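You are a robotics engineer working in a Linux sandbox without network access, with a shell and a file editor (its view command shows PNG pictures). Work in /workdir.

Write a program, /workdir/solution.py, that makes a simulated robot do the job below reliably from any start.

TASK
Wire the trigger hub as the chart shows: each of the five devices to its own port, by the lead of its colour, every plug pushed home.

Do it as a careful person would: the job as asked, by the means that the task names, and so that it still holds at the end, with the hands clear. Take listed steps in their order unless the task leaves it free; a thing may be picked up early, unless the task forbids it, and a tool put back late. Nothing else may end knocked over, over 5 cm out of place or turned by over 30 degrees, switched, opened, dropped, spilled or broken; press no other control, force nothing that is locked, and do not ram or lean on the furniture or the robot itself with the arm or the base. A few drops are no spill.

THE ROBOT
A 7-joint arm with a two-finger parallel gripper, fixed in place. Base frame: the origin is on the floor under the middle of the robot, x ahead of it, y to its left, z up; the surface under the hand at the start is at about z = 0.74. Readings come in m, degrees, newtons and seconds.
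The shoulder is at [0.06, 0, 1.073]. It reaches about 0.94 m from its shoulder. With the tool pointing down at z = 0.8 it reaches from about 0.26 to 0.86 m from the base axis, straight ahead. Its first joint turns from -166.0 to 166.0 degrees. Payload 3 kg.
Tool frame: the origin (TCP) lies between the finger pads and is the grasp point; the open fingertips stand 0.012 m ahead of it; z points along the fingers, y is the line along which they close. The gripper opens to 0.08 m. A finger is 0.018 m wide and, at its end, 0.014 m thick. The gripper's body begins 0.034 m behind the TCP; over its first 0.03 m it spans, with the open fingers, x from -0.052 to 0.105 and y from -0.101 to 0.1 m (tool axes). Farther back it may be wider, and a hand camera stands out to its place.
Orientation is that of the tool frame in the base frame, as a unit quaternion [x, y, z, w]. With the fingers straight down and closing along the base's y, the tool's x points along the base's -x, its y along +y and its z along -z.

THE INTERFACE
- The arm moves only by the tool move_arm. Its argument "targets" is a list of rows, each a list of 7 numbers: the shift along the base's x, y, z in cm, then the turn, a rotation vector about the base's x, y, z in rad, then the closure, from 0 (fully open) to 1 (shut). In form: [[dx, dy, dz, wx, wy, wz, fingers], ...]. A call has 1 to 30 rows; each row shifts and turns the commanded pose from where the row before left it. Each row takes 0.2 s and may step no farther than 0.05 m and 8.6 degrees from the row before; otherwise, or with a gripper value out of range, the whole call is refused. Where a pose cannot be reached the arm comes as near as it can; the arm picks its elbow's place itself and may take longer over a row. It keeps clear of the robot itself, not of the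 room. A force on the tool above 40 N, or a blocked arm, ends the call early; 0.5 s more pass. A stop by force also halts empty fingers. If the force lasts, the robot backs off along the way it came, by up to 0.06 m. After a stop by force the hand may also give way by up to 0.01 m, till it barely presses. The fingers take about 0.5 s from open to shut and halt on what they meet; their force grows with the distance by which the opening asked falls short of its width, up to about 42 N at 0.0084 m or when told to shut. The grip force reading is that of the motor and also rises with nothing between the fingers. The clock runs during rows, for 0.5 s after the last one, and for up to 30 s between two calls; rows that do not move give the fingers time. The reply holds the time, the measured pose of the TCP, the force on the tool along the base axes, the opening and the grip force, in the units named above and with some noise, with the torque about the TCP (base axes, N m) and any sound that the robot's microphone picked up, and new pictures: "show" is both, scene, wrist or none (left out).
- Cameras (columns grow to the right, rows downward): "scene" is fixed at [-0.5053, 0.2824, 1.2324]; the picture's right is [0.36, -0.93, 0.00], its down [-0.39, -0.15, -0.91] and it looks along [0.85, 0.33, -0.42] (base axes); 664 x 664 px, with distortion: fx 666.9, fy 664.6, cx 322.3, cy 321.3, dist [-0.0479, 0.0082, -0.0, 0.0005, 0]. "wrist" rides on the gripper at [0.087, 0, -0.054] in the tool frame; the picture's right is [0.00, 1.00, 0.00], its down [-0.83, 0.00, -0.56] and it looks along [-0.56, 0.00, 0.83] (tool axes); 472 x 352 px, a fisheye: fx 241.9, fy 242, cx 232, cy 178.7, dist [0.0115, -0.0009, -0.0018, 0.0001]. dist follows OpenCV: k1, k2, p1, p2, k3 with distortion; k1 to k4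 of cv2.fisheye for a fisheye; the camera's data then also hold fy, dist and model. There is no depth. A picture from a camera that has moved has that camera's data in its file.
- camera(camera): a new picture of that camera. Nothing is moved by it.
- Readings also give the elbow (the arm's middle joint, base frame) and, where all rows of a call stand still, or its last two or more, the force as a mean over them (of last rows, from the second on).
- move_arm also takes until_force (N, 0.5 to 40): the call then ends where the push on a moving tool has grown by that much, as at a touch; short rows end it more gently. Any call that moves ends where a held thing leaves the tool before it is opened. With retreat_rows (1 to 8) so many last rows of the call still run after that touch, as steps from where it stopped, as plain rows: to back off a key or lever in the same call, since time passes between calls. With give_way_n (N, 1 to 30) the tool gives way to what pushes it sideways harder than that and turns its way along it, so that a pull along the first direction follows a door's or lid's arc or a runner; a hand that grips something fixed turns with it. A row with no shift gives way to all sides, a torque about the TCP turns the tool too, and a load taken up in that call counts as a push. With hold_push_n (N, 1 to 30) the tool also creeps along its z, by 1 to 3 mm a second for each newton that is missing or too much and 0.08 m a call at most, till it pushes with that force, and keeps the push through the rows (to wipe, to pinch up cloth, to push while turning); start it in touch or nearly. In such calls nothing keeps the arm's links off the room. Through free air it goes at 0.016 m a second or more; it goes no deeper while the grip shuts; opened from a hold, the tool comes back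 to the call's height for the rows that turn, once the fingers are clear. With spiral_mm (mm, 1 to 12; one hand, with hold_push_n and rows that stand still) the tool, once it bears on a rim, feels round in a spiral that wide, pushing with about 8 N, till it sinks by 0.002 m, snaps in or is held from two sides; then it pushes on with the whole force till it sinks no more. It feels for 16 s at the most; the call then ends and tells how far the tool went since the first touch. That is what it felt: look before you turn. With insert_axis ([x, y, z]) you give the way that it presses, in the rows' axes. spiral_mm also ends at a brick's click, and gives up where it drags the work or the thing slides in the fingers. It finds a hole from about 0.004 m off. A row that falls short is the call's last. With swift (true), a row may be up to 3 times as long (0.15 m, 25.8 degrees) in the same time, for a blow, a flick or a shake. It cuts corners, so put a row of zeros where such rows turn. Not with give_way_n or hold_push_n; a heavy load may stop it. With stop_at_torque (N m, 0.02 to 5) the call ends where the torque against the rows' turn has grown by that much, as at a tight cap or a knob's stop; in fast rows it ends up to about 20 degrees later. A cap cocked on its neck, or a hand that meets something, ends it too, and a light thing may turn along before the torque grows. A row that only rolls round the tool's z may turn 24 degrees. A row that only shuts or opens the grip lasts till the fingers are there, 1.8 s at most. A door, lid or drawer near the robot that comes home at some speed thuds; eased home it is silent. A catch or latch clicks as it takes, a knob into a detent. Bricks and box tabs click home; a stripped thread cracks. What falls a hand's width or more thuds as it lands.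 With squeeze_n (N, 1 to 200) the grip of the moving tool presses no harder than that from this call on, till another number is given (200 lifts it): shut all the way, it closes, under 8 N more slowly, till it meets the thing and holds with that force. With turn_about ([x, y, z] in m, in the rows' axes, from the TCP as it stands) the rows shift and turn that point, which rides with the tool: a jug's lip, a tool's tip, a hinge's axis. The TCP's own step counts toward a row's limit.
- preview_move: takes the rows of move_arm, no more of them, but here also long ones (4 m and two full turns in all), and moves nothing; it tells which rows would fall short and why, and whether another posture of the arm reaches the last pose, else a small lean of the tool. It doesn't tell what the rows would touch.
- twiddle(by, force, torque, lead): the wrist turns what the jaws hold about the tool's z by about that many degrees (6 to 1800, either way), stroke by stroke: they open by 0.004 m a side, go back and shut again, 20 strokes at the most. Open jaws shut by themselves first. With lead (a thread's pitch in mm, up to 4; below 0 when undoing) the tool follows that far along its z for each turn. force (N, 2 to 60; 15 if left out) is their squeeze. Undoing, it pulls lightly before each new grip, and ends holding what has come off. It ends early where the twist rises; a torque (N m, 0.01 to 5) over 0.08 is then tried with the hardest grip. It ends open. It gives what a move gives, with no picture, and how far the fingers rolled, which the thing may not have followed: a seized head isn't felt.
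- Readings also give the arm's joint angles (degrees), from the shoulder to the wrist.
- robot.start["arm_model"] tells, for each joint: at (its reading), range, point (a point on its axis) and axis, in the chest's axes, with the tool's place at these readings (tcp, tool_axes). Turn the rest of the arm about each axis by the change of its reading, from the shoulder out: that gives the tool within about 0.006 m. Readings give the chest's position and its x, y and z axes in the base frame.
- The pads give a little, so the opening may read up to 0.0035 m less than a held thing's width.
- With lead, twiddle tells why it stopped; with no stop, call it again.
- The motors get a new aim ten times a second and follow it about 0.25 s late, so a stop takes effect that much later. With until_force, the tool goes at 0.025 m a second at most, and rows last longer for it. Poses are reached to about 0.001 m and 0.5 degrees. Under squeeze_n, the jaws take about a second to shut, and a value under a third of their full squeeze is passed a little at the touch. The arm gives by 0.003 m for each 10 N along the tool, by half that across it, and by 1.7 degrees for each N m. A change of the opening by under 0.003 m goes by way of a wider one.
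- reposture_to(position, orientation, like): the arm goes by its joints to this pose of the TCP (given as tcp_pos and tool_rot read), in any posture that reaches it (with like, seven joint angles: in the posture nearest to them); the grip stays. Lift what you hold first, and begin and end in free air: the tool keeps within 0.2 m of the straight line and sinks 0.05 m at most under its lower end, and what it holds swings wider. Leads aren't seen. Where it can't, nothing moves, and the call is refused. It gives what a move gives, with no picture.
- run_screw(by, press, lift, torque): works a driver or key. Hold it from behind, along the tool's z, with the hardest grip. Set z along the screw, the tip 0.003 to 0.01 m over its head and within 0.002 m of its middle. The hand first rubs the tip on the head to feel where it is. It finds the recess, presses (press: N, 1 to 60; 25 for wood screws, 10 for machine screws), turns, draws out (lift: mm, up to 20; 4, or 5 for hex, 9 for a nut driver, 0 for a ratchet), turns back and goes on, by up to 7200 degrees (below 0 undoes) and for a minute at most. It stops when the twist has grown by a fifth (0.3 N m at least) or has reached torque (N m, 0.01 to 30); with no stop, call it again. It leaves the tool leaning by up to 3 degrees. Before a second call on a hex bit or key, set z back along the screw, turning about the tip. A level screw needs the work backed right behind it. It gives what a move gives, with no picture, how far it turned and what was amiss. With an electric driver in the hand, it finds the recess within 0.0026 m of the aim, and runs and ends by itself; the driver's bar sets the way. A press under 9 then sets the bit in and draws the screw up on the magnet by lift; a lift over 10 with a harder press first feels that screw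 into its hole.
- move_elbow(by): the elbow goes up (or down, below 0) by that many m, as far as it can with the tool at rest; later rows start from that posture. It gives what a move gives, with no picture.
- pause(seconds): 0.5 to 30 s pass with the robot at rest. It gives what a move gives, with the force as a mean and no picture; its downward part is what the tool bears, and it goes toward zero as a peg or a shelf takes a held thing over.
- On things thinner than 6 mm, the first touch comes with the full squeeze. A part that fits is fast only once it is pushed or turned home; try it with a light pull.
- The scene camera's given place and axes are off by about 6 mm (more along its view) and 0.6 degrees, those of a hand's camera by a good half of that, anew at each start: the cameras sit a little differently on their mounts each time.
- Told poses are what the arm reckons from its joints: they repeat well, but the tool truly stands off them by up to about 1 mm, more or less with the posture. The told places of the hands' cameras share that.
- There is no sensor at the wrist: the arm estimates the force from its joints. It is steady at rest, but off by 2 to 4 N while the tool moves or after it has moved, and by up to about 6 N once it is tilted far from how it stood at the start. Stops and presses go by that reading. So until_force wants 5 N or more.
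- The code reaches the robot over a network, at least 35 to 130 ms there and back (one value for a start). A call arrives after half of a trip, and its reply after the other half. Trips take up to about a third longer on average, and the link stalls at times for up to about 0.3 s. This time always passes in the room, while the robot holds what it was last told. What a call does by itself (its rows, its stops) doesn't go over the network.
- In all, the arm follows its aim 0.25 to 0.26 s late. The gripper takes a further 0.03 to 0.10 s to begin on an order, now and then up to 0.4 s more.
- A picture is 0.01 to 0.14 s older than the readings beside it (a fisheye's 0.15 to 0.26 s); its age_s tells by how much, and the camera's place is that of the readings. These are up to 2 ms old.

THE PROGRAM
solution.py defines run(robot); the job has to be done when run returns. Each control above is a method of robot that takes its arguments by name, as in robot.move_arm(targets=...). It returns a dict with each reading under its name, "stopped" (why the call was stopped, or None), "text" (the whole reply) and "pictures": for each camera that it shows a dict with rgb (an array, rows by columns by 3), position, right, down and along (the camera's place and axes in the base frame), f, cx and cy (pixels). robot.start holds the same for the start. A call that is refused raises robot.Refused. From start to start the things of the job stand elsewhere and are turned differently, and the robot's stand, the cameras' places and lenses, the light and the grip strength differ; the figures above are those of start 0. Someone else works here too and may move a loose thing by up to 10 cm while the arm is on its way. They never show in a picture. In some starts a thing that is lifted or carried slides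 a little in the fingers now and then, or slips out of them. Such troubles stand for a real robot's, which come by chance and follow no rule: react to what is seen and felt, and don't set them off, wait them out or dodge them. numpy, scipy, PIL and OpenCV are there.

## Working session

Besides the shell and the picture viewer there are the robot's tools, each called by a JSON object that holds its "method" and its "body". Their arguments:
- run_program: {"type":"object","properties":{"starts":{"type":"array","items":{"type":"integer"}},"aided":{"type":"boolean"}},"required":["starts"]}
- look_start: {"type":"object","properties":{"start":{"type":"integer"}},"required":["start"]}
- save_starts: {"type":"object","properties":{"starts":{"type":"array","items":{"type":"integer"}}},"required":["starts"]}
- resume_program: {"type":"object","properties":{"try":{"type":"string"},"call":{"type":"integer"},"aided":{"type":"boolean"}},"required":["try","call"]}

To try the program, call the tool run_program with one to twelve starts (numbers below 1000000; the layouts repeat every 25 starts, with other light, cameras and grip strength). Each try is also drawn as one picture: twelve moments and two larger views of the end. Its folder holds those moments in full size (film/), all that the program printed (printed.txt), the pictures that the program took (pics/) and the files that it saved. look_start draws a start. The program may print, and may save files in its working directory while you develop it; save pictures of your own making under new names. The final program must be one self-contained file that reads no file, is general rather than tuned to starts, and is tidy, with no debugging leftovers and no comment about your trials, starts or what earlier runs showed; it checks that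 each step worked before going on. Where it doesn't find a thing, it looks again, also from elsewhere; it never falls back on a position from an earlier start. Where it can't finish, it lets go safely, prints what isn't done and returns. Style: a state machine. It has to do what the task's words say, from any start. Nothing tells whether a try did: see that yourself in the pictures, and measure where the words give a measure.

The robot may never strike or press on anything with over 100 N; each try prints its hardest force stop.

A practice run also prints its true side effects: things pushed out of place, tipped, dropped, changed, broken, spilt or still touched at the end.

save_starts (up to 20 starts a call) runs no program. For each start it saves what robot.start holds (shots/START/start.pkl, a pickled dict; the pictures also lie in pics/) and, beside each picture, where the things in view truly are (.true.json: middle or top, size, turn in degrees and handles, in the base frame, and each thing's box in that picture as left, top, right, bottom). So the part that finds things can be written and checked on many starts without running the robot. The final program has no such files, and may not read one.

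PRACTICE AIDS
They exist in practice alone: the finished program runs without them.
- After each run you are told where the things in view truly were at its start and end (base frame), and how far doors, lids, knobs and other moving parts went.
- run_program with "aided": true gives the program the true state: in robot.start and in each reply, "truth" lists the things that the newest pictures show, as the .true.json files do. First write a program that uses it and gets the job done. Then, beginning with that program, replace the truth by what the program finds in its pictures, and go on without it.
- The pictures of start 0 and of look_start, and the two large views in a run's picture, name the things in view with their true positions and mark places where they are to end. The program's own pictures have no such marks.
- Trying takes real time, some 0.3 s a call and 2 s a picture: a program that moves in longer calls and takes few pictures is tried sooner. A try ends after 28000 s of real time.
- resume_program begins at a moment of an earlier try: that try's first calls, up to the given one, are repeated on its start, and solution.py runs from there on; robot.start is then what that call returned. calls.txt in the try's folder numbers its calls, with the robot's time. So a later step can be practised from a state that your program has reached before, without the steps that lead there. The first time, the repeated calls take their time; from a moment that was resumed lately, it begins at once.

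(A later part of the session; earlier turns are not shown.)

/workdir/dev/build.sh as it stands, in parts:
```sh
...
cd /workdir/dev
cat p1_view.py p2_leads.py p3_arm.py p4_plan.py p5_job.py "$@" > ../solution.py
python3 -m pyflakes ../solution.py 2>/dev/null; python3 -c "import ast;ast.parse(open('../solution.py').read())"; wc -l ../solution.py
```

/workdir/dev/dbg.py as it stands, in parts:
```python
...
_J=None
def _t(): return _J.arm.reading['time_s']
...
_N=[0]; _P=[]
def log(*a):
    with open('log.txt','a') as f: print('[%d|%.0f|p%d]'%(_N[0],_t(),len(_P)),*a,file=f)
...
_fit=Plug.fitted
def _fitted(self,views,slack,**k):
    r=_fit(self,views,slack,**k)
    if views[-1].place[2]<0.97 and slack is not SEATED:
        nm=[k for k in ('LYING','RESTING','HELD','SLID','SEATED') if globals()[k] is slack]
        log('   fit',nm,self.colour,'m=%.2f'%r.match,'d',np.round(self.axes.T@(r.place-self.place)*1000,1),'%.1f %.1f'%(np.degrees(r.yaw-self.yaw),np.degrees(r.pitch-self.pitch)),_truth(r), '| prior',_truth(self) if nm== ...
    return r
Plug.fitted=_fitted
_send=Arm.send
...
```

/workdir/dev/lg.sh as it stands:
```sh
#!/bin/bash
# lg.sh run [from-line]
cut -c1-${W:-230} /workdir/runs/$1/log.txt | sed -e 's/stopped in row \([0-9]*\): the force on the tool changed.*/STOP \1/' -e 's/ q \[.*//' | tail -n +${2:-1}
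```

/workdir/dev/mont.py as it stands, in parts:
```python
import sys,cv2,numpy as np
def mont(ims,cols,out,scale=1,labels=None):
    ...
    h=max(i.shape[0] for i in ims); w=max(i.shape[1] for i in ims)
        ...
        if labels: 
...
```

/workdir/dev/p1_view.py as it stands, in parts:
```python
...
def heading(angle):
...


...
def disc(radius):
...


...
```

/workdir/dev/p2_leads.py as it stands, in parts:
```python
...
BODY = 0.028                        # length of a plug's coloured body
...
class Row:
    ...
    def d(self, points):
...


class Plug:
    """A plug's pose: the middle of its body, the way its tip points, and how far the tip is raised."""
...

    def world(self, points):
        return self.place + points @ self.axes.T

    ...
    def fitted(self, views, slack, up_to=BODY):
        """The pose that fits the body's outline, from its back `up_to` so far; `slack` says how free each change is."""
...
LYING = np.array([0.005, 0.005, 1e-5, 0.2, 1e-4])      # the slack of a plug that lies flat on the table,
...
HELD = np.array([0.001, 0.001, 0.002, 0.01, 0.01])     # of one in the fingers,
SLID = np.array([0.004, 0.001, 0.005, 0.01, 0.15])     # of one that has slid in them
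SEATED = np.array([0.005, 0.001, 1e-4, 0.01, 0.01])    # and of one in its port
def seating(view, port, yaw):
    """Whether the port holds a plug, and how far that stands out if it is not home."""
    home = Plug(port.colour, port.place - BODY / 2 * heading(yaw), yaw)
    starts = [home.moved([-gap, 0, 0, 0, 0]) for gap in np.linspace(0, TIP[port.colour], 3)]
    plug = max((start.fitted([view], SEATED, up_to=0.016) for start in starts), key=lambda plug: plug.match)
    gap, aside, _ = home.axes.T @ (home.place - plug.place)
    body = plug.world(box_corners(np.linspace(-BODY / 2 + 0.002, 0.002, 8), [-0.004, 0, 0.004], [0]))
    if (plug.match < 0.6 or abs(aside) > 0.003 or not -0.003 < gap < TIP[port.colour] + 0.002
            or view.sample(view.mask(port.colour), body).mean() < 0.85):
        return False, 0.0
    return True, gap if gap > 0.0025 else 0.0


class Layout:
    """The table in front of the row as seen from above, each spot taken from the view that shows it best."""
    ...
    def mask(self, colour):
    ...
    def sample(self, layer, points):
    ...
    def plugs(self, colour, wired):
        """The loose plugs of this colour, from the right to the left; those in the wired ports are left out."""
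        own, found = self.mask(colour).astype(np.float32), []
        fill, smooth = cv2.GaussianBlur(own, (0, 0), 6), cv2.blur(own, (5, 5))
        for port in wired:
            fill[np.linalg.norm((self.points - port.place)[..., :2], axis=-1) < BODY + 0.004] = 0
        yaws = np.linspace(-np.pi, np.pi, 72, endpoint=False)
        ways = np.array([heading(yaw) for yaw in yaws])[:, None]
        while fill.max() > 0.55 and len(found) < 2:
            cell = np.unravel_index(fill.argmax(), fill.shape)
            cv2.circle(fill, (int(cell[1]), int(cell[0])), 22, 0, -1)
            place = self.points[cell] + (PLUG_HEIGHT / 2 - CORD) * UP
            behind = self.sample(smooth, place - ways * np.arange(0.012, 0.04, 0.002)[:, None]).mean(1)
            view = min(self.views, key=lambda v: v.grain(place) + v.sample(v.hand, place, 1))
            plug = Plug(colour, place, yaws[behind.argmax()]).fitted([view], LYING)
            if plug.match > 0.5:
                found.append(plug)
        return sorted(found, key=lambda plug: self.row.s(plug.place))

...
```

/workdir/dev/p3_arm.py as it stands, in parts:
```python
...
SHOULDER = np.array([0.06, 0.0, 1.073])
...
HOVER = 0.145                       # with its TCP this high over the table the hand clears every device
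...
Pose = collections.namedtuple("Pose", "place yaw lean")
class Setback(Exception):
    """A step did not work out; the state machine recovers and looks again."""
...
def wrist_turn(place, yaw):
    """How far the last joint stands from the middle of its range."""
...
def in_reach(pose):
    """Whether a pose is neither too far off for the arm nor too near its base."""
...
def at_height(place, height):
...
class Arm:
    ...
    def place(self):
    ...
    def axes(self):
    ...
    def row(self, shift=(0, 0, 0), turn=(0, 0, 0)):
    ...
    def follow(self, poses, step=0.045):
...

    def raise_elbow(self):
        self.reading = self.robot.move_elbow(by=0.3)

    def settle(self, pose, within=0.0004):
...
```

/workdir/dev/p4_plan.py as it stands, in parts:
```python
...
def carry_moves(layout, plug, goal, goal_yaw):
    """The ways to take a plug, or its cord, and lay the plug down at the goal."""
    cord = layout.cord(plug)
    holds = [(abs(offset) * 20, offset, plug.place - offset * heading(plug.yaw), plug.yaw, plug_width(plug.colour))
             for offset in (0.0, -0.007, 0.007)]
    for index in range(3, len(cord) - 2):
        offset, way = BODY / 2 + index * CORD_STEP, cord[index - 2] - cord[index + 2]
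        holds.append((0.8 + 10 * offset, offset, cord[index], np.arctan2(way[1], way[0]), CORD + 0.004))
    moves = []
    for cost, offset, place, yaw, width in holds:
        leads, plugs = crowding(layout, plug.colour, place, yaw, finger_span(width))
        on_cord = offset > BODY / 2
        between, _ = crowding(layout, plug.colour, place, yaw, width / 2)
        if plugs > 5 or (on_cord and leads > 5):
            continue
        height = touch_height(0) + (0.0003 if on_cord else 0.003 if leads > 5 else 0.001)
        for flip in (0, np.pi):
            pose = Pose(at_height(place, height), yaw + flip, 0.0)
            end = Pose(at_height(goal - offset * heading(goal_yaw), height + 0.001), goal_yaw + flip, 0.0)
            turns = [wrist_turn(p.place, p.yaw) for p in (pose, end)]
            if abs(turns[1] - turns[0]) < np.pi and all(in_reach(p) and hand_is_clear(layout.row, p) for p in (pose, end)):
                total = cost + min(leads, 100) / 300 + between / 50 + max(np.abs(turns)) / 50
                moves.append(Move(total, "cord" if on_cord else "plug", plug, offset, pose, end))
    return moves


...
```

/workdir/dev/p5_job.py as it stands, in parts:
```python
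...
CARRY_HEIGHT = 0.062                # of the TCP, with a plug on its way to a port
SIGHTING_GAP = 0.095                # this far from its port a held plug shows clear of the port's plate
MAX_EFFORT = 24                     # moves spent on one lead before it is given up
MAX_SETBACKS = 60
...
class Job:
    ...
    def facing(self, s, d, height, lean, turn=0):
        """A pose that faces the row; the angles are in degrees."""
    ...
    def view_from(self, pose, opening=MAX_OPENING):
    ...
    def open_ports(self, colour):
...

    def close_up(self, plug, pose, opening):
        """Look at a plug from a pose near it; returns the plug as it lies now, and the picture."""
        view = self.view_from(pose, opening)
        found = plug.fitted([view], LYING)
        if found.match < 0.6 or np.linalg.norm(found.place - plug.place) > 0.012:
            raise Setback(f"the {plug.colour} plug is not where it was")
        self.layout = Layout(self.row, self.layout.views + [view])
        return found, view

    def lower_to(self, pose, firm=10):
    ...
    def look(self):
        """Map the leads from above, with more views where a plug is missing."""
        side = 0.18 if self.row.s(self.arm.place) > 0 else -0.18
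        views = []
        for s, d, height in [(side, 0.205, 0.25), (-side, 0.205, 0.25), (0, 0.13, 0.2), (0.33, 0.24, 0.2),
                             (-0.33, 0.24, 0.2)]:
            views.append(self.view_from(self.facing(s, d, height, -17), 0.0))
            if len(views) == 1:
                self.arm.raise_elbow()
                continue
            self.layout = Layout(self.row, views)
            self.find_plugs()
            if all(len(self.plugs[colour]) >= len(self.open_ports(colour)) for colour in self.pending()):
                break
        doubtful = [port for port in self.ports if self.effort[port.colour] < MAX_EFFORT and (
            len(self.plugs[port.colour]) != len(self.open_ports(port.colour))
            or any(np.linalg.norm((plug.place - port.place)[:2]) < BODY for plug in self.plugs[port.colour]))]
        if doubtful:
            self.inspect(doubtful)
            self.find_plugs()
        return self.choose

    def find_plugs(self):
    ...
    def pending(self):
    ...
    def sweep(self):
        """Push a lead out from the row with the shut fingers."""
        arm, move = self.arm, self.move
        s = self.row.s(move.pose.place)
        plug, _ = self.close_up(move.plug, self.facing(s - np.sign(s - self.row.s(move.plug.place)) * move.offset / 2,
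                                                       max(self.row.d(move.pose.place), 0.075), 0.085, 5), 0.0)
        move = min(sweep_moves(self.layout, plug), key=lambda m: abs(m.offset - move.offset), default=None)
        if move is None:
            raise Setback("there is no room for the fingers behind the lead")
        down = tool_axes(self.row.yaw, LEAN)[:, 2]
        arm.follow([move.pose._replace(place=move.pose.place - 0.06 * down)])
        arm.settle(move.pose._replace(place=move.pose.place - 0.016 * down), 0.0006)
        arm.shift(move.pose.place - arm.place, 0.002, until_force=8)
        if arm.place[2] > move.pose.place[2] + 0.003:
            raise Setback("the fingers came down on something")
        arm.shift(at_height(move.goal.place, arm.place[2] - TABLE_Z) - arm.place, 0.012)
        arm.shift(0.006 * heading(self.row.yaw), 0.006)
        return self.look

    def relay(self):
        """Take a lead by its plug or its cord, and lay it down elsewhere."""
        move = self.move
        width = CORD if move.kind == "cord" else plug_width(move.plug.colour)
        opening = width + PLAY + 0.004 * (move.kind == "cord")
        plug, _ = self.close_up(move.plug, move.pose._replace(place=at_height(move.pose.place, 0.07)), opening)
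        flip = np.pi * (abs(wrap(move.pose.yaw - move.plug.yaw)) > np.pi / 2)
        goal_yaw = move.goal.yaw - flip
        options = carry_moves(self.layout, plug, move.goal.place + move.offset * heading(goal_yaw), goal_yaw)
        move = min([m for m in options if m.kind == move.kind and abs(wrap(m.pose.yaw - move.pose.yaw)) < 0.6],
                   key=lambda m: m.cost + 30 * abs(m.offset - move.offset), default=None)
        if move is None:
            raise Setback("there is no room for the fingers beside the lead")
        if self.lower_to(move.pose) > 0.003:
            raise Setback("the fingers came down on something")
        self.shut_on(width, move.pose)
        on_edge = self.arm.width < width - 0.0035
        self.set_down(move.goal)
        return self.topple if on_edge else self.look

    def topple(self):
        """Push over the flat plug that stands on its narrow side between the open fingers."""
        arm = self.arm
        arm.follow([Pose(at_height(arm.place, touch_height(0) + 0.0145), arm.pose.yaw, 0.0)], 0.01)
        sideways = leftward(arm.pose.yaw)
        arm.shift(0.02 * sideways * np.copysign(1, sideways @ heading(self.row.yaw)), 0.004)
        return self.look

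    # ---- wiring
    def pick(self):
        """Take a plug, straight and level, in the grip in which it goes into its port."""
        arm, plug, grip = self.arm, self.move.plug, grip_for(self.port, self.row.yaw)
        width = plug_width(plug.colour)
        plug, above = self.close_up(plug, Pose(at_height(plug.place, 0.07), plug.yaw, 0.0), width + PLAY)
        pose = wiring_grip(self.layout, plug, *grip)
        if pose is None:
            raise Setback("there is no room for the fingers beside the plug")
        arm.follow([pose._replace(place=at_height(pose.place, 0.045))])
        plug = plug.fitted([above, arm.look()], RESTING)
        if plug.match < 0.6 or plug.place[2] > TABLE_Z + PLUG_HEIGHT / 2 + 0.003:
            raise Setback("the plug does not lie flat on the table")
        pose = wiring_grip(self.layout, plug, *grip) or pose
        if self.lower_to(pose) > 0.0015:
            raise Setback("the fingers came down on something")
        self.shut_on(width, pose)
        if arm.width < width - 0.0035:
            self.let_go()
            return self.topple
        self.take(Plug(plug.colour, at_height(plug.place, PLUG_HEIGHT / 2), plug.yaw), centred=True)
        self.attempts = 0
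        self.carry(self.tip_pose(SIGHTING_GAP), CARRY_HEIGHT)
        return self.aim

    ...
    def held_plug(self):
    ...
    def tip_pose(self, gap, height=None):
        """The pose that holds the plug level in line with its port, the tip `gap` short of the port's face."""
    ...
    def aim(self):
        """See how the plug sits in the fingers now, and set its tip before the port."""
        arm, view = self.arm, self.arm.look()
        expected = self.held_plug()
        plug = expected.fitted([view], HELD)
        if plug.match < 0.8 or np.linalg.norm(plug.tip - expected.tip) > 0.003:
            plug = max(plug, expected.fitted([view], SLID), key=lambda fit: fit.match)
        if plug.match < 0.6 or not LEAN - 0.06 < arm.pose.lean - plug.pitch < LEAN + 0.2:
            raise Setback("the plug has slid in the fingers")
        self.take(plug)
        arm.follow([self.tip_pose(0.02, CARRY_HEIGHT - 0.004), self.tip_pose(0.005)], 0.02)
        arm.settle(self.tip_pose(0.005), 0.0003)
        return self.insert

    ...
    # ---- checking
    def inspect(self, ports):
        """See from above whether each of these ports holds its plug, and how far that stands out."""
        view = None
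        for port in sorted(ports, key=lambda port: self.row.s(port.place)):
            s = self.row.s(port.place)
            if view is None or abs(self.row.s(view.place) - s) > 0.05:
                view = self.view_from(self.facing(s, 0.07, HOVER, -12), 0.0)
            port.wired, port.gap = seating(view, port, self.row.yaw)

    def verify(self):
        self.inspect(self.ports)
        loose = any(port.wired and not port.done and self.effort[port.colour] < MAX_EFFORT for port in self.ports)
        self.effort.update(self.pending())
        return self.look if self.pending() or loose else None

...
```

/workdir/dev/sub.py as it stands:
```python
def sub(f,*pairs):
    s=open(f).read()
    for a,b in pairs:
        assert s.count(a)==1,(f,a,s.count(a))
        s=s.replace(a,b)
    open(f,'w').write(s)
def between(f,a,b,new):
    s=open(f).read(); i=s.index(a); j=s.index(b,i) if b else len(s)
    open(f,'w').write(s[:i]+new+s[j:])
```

View /workdir/tmp/m.png

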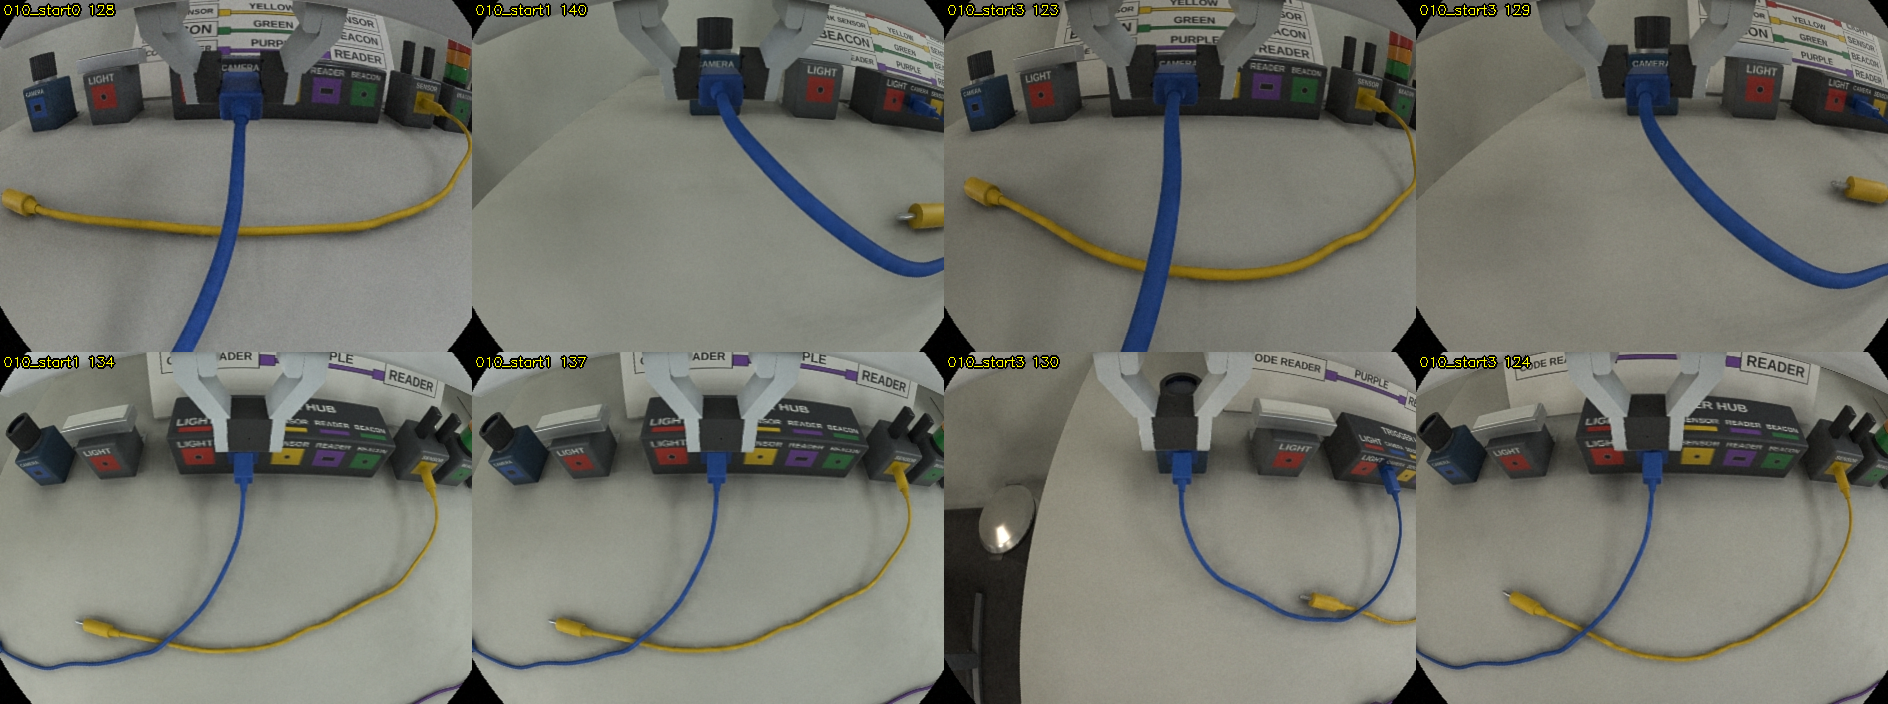

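```bash
cd /workdir/dev && python3 - <<'E'
from sub import *
sub('p2_leads.py',
('''        for port in wired:
            fill[np.linalg.norm((self.points - port.place)[..., :2], axis=-1) < BODY + 0.004] = 0
''',''),
('''            if plug.match > 0.5:
''','''            if plug.match > 0.5 and not any(plug.lies_at(port) for port in wired):
'''),
('''    def world(self, points):
''','''    def lies_at(self, port):
        return np.linalg.norm((self.place - port.place)[:2]) < BODY

    def world(self, points):
'''),
('gap if gap > 0.0025 else 0.0','gap if gap > 0.0035 else 0.0'))
sub('p3_arm.py',
('''    def raise_elbow(self):
        self.reading = self.robot.move_elbow(by=0.3)
''','''    def straighten(self):
        """Bring the elbow back over the line from the shoulder to the hand, if it has strayed."""
        joints = list(self.reading["joint angles"])
        if abs(joints[2]) > 25:
            azimuth = np.degrees(np.arctan2(*(self.place - SHOULDER)[1::-1]))
            like = [azimuth, 10.0, 0.0, joints[3], 0.0, joints[5], azimuth - np.degrees(self.pose.yaw)]
            self.reading = self.robot.reposture_to(position=self.place.tolist(), orientation=list(self.reading["tool_rot"]),
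                                                   like=[float(angle) for angle in like])
'''))
sub('p4_plan.py',
('''    for index in range(3, len(cord) - 2):
''','''    own = cv2.dilate(layout.mask(plug.colour), disc(1))
    for index in 3 + np.flatnonzero(layout.sample(own, cord[3:-2]) > 0.5):
'''))
sub('p5_job.py',
('''            if len(views) == 1:
                self.arm.raise_elbow()
                continue
            self.layout = Layout(self.row, views)
            self.find_plugs()
            if all(len(self.plugs[colour]) >= len(self.open_ports(colour)) for colour in self.pending()):
                break
''','''            if len(views) > 1:
                self.layout = Layout(self.row, views)
                self.find_plugs()
                if all(len(self.plugs[colour]) >= len(self.open_ports(colour)) for colour in self.pending()):
                    break
        self.arm.straighten()
'''),
('''any(np.linalg.norm((plug.place - port.place)[:2]) < BODY for plug in self.plugs[port.colour]))]''',
 '''any(plug.lies_at(port) for plug in self.plugs[port.colour]))]'''),
('''    def close_up(self, plug, pose, opening):
        """Look at a plug from a pose near it; returns the plug as it lies now, and the picture."""
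        view = self.view_from(pose, opening)
        found = plug.fitted([view], LYING)
        if found.match < 0.6 or np.linalg.norm(found.place - plug.place) > 0.012:
            raise Setback(f"the {plug.colour} plug is not where it was")
        self.layout = Layout(self.row, self.layout.views + [view])
        return found, view
''','''    def close_up(self, move, pose, opening):
        """Look at the spot of a move from a pose near it; returns the plug as it lies now, and the picture."""
        plug, view = move.plug, self.view_from(pose, opening)
        self.layout = Layout(self.row, self.layout.views + [view])
        found = plug.fitted([view], LYING)
        if found.match > 0.6 and np.linalg.norm(found.place - plug.place) < 0.012:
            return found, view
        cord = self.layout.cord(plug)
        near = cord[np.linalg.norm(cord - move.pose.place, axis=1) < 0.04]
        if move.offset < 0.05 or self.layout.sample(self.layout.mask(plug.colour), near).sum() < 3:
            raise Setback(f"the {plug.colour} lead is not where it was")
        return plug, view
'''),
('''        plug, _ = self.close_up(move.plug, self.facing(s - np.sign(s - self.row.s(move.plug.place)) * move.offset / 2,
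                                                       max(self.row.d(move.pose.place), 0.075), 0.085, 5), 0.0)
''','''        plug, _ = self.close_up(move, self.facing(s, max(self.row.d(move.pose.place), 0.06), 0.085, 15), 0.0)
'''),
('self.close_up(move.plug, move.pose._replace','self.close_up(move, move.pose._replace'),
('self.close_up(plug, Pose(at_height(plug.place, 0.07)','self.close_up(self.move, Pose(at_height(plug.place, 0.07)'),
('''        arm, view = self.arm, self.arm.look()
        expected = self.held_plug()
        plug = expected.fitted([view], HELD)
        if plug.match < 0.8 or np.linalg.norm(plug.tip - expected.tip) > 0.003:
            plug = max(plug, expected.fitted([view], SLID), key=lambda fit: fit.match)
''','''        arm = self.arm
        arm.follow([self.tip_pose(SIGHTING_GAP, CARRY_HEIGHT)._replace(lean=0.0)])
        view, expected = arm.look(), self.held_plug()
        plug, slid = (expected.fitted([view], slack) for slack in (HELD, SLID))
        if slid.match > plug.match + 0.1 or abs(slid.pitch - expected.pitch) > 0.07:
            plug = slid
'''),
('''        arm.follow([self.tip_pose(0.02, CARRY_HEIGHT - 0.004), self.tip_pose(0.005)], 0.02)
''','''        arm.follow([self.tip_pose(gap, CARRY_HEIGHT - 0.004) for gap in (0.06, 0.02)] + [self.tip_pose(0.005)], 0.02)
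'''),
('''SIGHTING_GAP = 0.095                # this far from its port a held plug shows clear of the port's plate
''','''SIGHTING_GAP = 0.095                # this far from its port a held plug, tipped down, shows against the table
'''))
between('p5_job.py','    def inspect(self','    def verify(self):','''    def inspect(self, ports):
        """Look along the row to see whether each of these ports holds its plug, and how far that stands out."""
        for port in sorted(ports, key=lambda port: self.row.s(port.place)):
            poses = [self.facing(self.row.s(port.place) - side * 0.03, 0.04, HOVER, 25, side * 90) for side in (1, -1)]
            pose = min(poses, key=lambda pose: (not in_reach(pose), abs(wrist_turn(pose.place, pose.yaw))))
            port.wired, port.gap = seating(self.view_from(pose, 0.0), port, self.row.yaw)

''')
s=open('dbg.py').read()
s=s.replace('''    return r
Plug.fitted=_fitted''','''    if slack is HELD or (slack is SEATED):
        import pickle
        pickle.dump(dict(kind='HELD' if slack is HELD else 'SEATED',reading={k:v for k,v in _J.arm.reading.items()},mount=_J.arm.mount,plug=(self.colour,self.place,self.yaw,self.pitch),yaw=_J.row.yaw,ports=[(p.colour,p.place) for p in _J.ports]),open('fit_%04d.pkl'%_N[0],'wb'))
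    return r
Plug.fitted=_fitted
_seat=seating
def seating(view,port,yaw):
    home=Plug(port.colour, port.place - BODY / 2 * heading(yaw), yaw); f=_fit(home,[view],SEATED,up_to=0.016)
    log('   seat m=%.2f'%f.match,np.round(home.axes.T@(f.place-home.place)*1000,1))
    return _seat(view,port,yaw)
_str=Arm.straighten
def _straighten(self):
    q=self.reading['joint angles']; t=_t(); p=self.place; _str(self)
    if _t()>t: log('   straighten',q,'->',self.reading['joint angles'],'%.1fs'%(_t()-t),np.round(self.place-p,3))
Arm.straighten=_straighten''')
open('dbg.py','w').write(s)
E
./build.sh dbg.py
```

```text
1296 ../solution.py
```

{"method": "run_program", "body": {"starts": [0,1,3,8], "aided": true}}

```text
start 0: the program ran to its end; ended at 1192 s after 675 calls; force stops 1, the hardest at 45 N; side effects: none; picture: runs/011_start0/film.png
truly, at the start (base frame, m): blue lead middle [0.148, 0.669, 0.743]; blue plug middle [-0.066, 0.685, 0.746], turned 85.0 degrees; blue plug middle [0.363, 0.653, 0.746], turned -93.0 degrees; red lead middle [0.297, 0.616, 0.745]; red plug middle [0.083, 0.617, 0.746], turned -92.0 degrees; red plug middle [0.511, 0.632, 0.746], turned 95.0 degrees; yellow lead middle [0.231, 0.68, 0.743]; yellow plug middle [0.446, 0.665, 0.746], turned -93.0 degrees; yellow plug middle [0.017, 0.709, 0.746], turned 79.0 degrees; green lead middle [0.344, 0.506, 0.743]; green plug middle [0.557, 0.494, 0.746], turned -93.0 degrees; green plug middle [0.13, 0.519, 0.746], turned 87.0 degrees; purple lead middle [0.19, 0.576, 0.743]; purple plug middle [0.403, 0.59, 0.746], turned -84.0 degrees; purple plug middle [-0.022, 0.563, 0.746], turned 89.0 degrees
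truly, at the end (base frame, m): blue lead middle [0.072, 0.62, 0.754]; blue plug middle [-0.055, 0.717, 0.771], turned 0.0 degrees; blue plug middle [0.193, 0.717, 0.771], turned 0.0 degrees; red lead middle [0.107, 0.605, 0.758]; red plug middle [0.05, 0.716, 0.772], turned 180.0 degrees; red plug middle [0.151, 0.716, 0.771], turned -178.0 degrees; yellow lead middle [0.265, 0.593, 0.749]; yellow plug middle [0.405, 0.714, 0.772], turned 0.0 degrees; yellow plug middle [0.059, 0.569, 0.747], turned 86.0 degrees; green lead middle [0.406, 0.607, 0.755]; green plug middle [0.48, 0.715, 0.772], turned 0.0 degrees; green plug middle [0.319, 0.716, 0.772], turned 0.0 degrees; purple lead middle [0.417, 0.628, 0.757]; purple plug middle [0.56, 0.715, 0.772], turned -1.0 degrees; purple plug middle [0.277, 0.715, 0.772], turned 0.0 degrees; wiring chart middle [0.235, 0.928, 0.873], turned 0.0 degrees
relay: the arm was stopped: stopped in row 8: the force on the tool passed its limit at 45 N (the readings are from after the stop); the commanded pose is now the measured one
sweep: the yellow lead is not where it was
sweep: the yellow lead is not where it was
sweep: the yellow lead is not where it was
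sweep: the yellow lead is not where it was
sweep: the yellow lead is not where it was
sweep: the yellow lead is not where it was
sweep: the yellow lead is not where it was
sweep: the yellow lead is not where it was
sweep: the yellow lead is not where it was
Not wired at both ends: yellow
time 1191.9 effort {'green': 4, 'purple': 4, 'red': 4, 'blue': 6, 'yellow': 16} setbacks 10

start 1: the program ran to its end; ended at 1144 s after 665 calls; force stops 0; side effects: none; picture: runs/011_start1/film.png
truly, at the start (base frame, m): blue lead middle [0.61, -0.072, 0.743]; blue plug middle [0.617, 0.143, 0.746], turned -2.0 degrees; blue plug middle [0.6, -0.287, 0.746], turned 178.0 degrees; red lead middle [0.506, -0.038, 0.743]; red plug middle [0.49, 0.175, 0.746], turned 4.0 degrees; red plug middle [0.522, -0.251, 0.746], turned -176.0 degrees; yellow lead middle [0.644, -0.196, 0.743]; yellow plug middle [0.647, -0.412, 0.746], turned -179.0 degrees; yellow plug middle [0.641, 0.02, 0.746], turned 1.0 degrees; green lead middle [0.458, -0.19, 0.743]; green plug middle [0.488, -0.402, 0.746], turned -172.0 degrees; green plug middle [0.429, 0.022, 0.746], turned 8.0 degrees; purple lead middle [0.555, -0.211, 0.743]; purple plug middle [0.572, -0.423, 0.746], turned -175.0 degrees; purple plug middle [0.536, 0.002, 0.746], turned 5.0 degrees
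truly, at the end (base frame, m): blue lead middle [0.57, 0.028, 0.754]; blue plug middle [0.667, 0.155, 0.772], turned -90.0 degrees; blue plug middle [0.667, -0.093, 0.771], turned -90.0 degrees; red lead middle [0.553, 0.0, 0.754]; red plug middle [0.666, 0.05, 0.771], turned -90.0 degrees; red plug middle [0.666, -0.051, 0.772], turned -90.0 degrees; yellow lead middle [0.588, -0.329, 0.744]; yellow plug middle [0.656, -0.148, 0.746], turned 20.0 degrees; yellow plug middle [0.471, -0.508, 0.747], turned 151.0 degrees; green lead middle [0.558, -0.306, 0.754]; green plug middle [0.666, -0.38, 0.772], turned -90.0 degrees; green plug middle [0.665, -0.219, 0.771], turned -91.0 degrees; purple lead middle [0.58, -0.319, 0.754]; purple plug middle [0.665, -0.46, 0.772], turned -90.0 degrees; purple plug middle [0.665, -0.177, 0.772], turned -89.0 degrees; wiring chart middle [0.87, -0.188, 0.873], turned -89.0 degrees
look: the arm fell short of its goal
pick: the yellow lead is not where it was
sweep: the fingers came down on something
sweep: the yellow lead is not where it was
sweep: the yellow lead is not where it was
sweep: the yellow lead is not where it was
sweep: the yellow lead is not where it was
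Not wired at both ends: yellow
time 1143.6 effort {'green': 4, 'red': 4, 'purple': 5, 'blue': 6, 'yellow': 16} setbacks 7

start 3: the program ran to its end; ended at 1182 s after 678 calls; force stops 0; side effects: none; picture: runs/011_start3/film.png
truly, at the start (base frame, m): blue lead middle [0.248, 0.631, 0.743]; blue plug middle [0.032, 0.636, 0.746], turned 88.0 degrees; blue plug middle [0.463, 0.624, 0.746], turned -92.0 degrees; red lead middle [0.038, 0.563, 0.743]; red plug middle [-0.176, 0.567, 0.746], turned 89.0 degrees; red plug middle [0.251, 0.559, 0.746], turned -91.0 degrees; yellow lead middle [0.309, 0.673, 0.743]; yellow plug middle [0.525, 0.66, 0.746], turned -93.0 degrees; yellow plug middle [0.094, 0.684, 0.746], turned 87.0 degrees; green lead middle [0.344, 0.53, 0.743]; green plug middle [0.557, 0.545, 0.746], turned -86.0 degrees; green plug middle [0.131, 0.516, 0.746], turned 94.0 degrees; purple lead middle [0.235, 0.592, 0.743]; purple plug middle [0.449, 0.586, 0.746], turned -91.0 degrees; purple plug middle [0.022, 0.596, 0.746], turned 89.0 degrees
truly, at the end (base frame, m): blue lead middle [0.022, 0.621, 0.754]; blue plug middle [-0.105, 0.717, 0.772], turned 0.0 degrees; blue plug middle [0.143, 0.718, 0.772], turned 0.0 degrees; red lead middle [0.049, 0.604, 0.755]; red plug middle [0.0, 0.716, 0.772], turned 0.0 degrees; red plug middle [0.101, 0.716, 0.772], turned 0.0 degrees; yellow lead middle [0.233, 0.624, 0.748]; yellow plug middle [0.182, 0.707, 0.747], turned 136.0 degrees; yellow plug middle [0.355, 0.718, 0.772], turned 179.0 degrees; green lead middle [0.356, 0.608, 0.755]; green plug middle [0.43, 0.716, 0.772], turned 0.0 degrees; green plug middle [0.269, 0.716, 0.772], turned 0.0 degrees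; purple lead middle [0.368, 0.63, 0.754]; purple plug middle [0.51, 0.716, 0.772], turned 0.0 degrees; purple plug middle [0.227, 0.715, 0.771], turned 0.0 degrees; wiring chart middle [0.157, 0.923, 0.873], turned 0.0 degrees
relay: the yellow lead is not where it was
relay: the yellow lead is not where it was
Not wired at both ends: yellow
time 1182.1 effort {'green': 4, 'red': 4, 'purple': 4, 'blue': 5, 'yellow': 16} setbacks 2

start 8: the program ran to its end; ended at 1132 s after 636 calls; force stops 1, the hardest at 43 N; side effects: none; picture: runs/011_start8/film.png
truly, at the start (base frame, m): blue lead middle [0.608, 0.034, 0.744]; blue plug middle [0.626, 0.249, 0.746], turned -7.0 degrees; blue plug middle [0.596, -0.182, 0.746], turned 177.0 degrees; red lead middle [0.508, -0.02, 0.743]; red plug middle [0.507, 0.193, 0.746], turned 0.0 degrees; red plug middle [0.508, -0.234, 0.746], turned -180.0 degrees; yellow lead middle [0.586, -0.121, 0.743]; yellow plug middle [0.541, -0.333, 0.746], turned 169.0 degrees; yellow plug middle [0.627, 0.09, 0.746], turned -11.0 degrees; green lead middle [0.431, -0.094, 0.743]; green plug middle [0.435, -0.308, 0.746], turned -179.0 degrees; green plug middle [0.426, 0.12, 0.746], turned 1.0 degrees; purple lead middle [0.563, -0.108, 0.744]; purple plug middle [0.591, -0.32, 0.746], turned -175.0 degrees; purple plug middle [0.53, 0.102, 0.746], turned 8.0 degrees; new element middle [0.555, -0.565, 0.765], turned -90.0 degrees
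truly, at the end (base frame, m): blue lead middle [0.57, 0.128, 0.754]; blue plug middle [0.667, 0.255, 0.772], turned -90.0 degrees; blue plug middle [0.667, 0.007, 0.771], turned -90.0 degrees; red lead middle [0.554, 0.1, 0.756]; red plug middle [0.666, 0.15, 0.772], turned -90.0 degrees; red plug middle [0.666, 0.049, 0.772], turned -90.0 degrees; yellow lead middle [0.526, -0.092, 0.75]; yellow plug middle [0.665, -0.205, 0.772], turned -90.0 degrees; yellow plug middle [0.511, 0.104, 0.747], turned -15.0 degrees; green lead middle [0.557, -0.206, 0.757]; green plug middle [0.666, -0.28, 0.772], turned -90.0 degrees; green plug middle [0.666, -0.119, 0.772], turned -89.0 degrees; purple lead middle [0.578, -0.217, 0.76]; purple plug middle [0.665, -0.36, 0.772], turned -91.0 degrees; purple plug middle [0.665, -0.077, 0.772], turned -89.0 degrees; wiring chart middle [0.874, -0.009, 0.873], turned -91.0 degrees
relay: the arm was stopped: stopped in row 10: the force on the tool passed its limit at 43 N (the readings are from after the stop); the commanded pose is now the measured one
Not wired at both ends: yellow
time 1131.5 effort {'green': 4, 'red': 4, 'purple': 6, 'blue': 6, 'yellow': 16} setbacks 1
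```

```bash
cd /workdir; W=200 dev/lg.sh 011_start8 | grep -n "" | sed -n '/insert the yellow/,$p' | grep -v "send {'until_force': \(8\|10\)}" | head -50; python3 dev/mont.py tmp/m.png 4 1 $(ls runs/011_start8/map_*.png | sed -n 13,28p)
```

```text
68:[249|436|p63] insert the yellow port of the device snap True gap -0.4 -> release
69:[254|444|p64]    seat m=1.00 [ 0.  -0.8 -0. ]
70:[254|444|p64] inspect [('the yellow port of the device', True, 0.0)]
71:[258|457|p66]    straighten [-96.3, 8.7, 114.8, 133.1, -2.3, 66.4, 21.1] -> [14.5, -3.6, 2.9, 133.1, 5.7, 66.6, 14.6] 4.4s [-0.  0. -0.]
72:[260|461|p67]    seat m=1.00 [0.  0.1 0. ]
73:[262|466|p68]    seat m=0.23 [19.2 -0.1 -0. ]
74:[262|466|p68] inspect [('the yellow port of the hub', False, 0.0), ('the yellow port of the device', True, 0.0)]
75:[262|466|p68] choose -> sweep ('sweep', 'yellow', '0.110', '(-0.168,0.063)', '0', '(-0.168,0.135)', '2.46')
76:[264|470|p69]    fit ['LYING'] yellow m=0.49 d [-7.5 18.1 -0. ] 14.3 -0.0 err [ 12.2  -8.  -25.5] yaw -14 pitch -0.0 tilt 90 ft [0.765, 0.779] | prior 
78:[278|493|p72]    seat m=1.00 [-0.1  0.4  0. ]
79:[280|496|p73]    seat m=0.23 [19.1  0.   0. ]
80:[280|496|p73] inspect [('the yellow port of the hub', False, 0.0), ('the yellow port of the device', True, 0.0)]
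81:[280|496|p73] choose -> look None
82:[286|509|p76]    seat m=1.00 [ 0.3 -0.2 -0. ]
83:[288|512|p77]    seat m=0.23 [19.1 -0.3 -0. ]
84:[288|512|p77] inspect [('the yellow port of the hub', False, 0.0), ('the yellow port of the device', True, 0.0)]
85:[288|512|p77] choose -> look None
86:[294|525|p80]    seat m=1.00 [-0.3  0.3  0. ]
87:[296|529|p81]    seat m=0.27 [19.5  0.1  0. ]
88:[296|529|p81] inspect [('the yellow port of the hub', False, 0.0), ('the yellow port of the device', True, 0.0)]
89:[296|529|p81] choose -> look None
90:[302|542|p84]    seat m=1.00 [0.1 0.3 0. ]
91:[304|545|p85]    seat m=0.23 [19.3 -0.2 -0. ]
92:[304|545|p85] inspect [('the yellow port of the hub', False, 0.0), ('the yellow port of the device', True, 0.0)]
93:[304|545|p85] choose -> look None
94:[310|558|p88]    seat m=1.00 [-0.3  0.2  0. ]
95:[312|561|p89]    seat m=0.23 [19.   0.1  0. ]
96:[312|561|p89] inspect [('the yellow port of the hub', False, 0.0), ('the yellow port of the device', True, 0.0)]
97:[312|561|p89] choose -> relay ('cord', 'yellow', '0.134', '(-0.150,0.122)', '-35', '(0.069,0.122)', '2.16')
98:[314|567|p90]    fit ['LYING'] yellow m=0.12 d [19.3 14.   0. ] 14.8 0.0 err [ 34.8 -21.7 -25.5] yaw -6 pitch 0.0 tilt 90 ft [0.765, 0.779] | prior 
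100:[320|576|p90]    send {} (-0.101,0.111) h=0.0558 F [-9.6 -7.5 -0.7] w 0.0029 ['stopped in row 10: the force on the tool passed its limit at 43 N (the readings are from after the stop); the commanded p
101:[320|576|p90] relay RAISED Setback('the arm was stopped: stopped in row 10: the force on the tool passed its limit at 43 N (the readings are from after the stop); the commanded pose is now the measure
103:[332|596|p93]    seat m=1.00 [-2.6  0.6  0. ]
104:[334|600|p94]    seat m=0.23 [19.2 -0.2 -0. ]
105:[334|600|p94] inspect [('the yellow port of the hub', False, 0.0), ('the yellow port of the device', True, 0.0)]
106:[334|600|p94] choose -> look None
107:[340|614|p97]    seat m=1.00 [-2.4  0.8  0. ]
108:[342|617|p98]    seat m=0.23 [19.2  0.   0. ]
109:[342|617|p98] inspect [('the yellow port of the hub', False, 0.0), ('the yellow port of the device', True, 0.0)]
110:[342|617|p98] choose -> look None
111:[348|630|p101]    seat m=1.00 [-2.7  0.7  0. ]
112:[350|633|p102]    seat m=0.23 [19.3  0.1  0. ]
113:[350|633|p102] inspect [('the yellow port of the hub', False, 0.0), ('the yellow port of the device', True, 0.0)]
114:[350|633|p102] choose -> look None
115:[354|643|p104]    straighten [43.3, -3.6, -25.8, 132.6, 3.9, 67.3, 15.5] -> [30.3, -3.3, -12.9, 132.5, 4.6, 67.5, 14.9] 1.9s [ 0.    -0.     0.001]
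116:[356|648|p105]    seat m=1.00 [-3.   0.9  0. ]
117:[358|650|p106]    seat m=0.23 [19.4  0.2  0. ]
118:[358|650|p106] inspect [('the yellow port of the hub', False, 0.0), ('the yellow port of the device', True, 0.0)]
119:[358|650|p106] choose -> look None
120:[364|664|p109]    seat m=1.00 [-2.6  1.   0. ]
```

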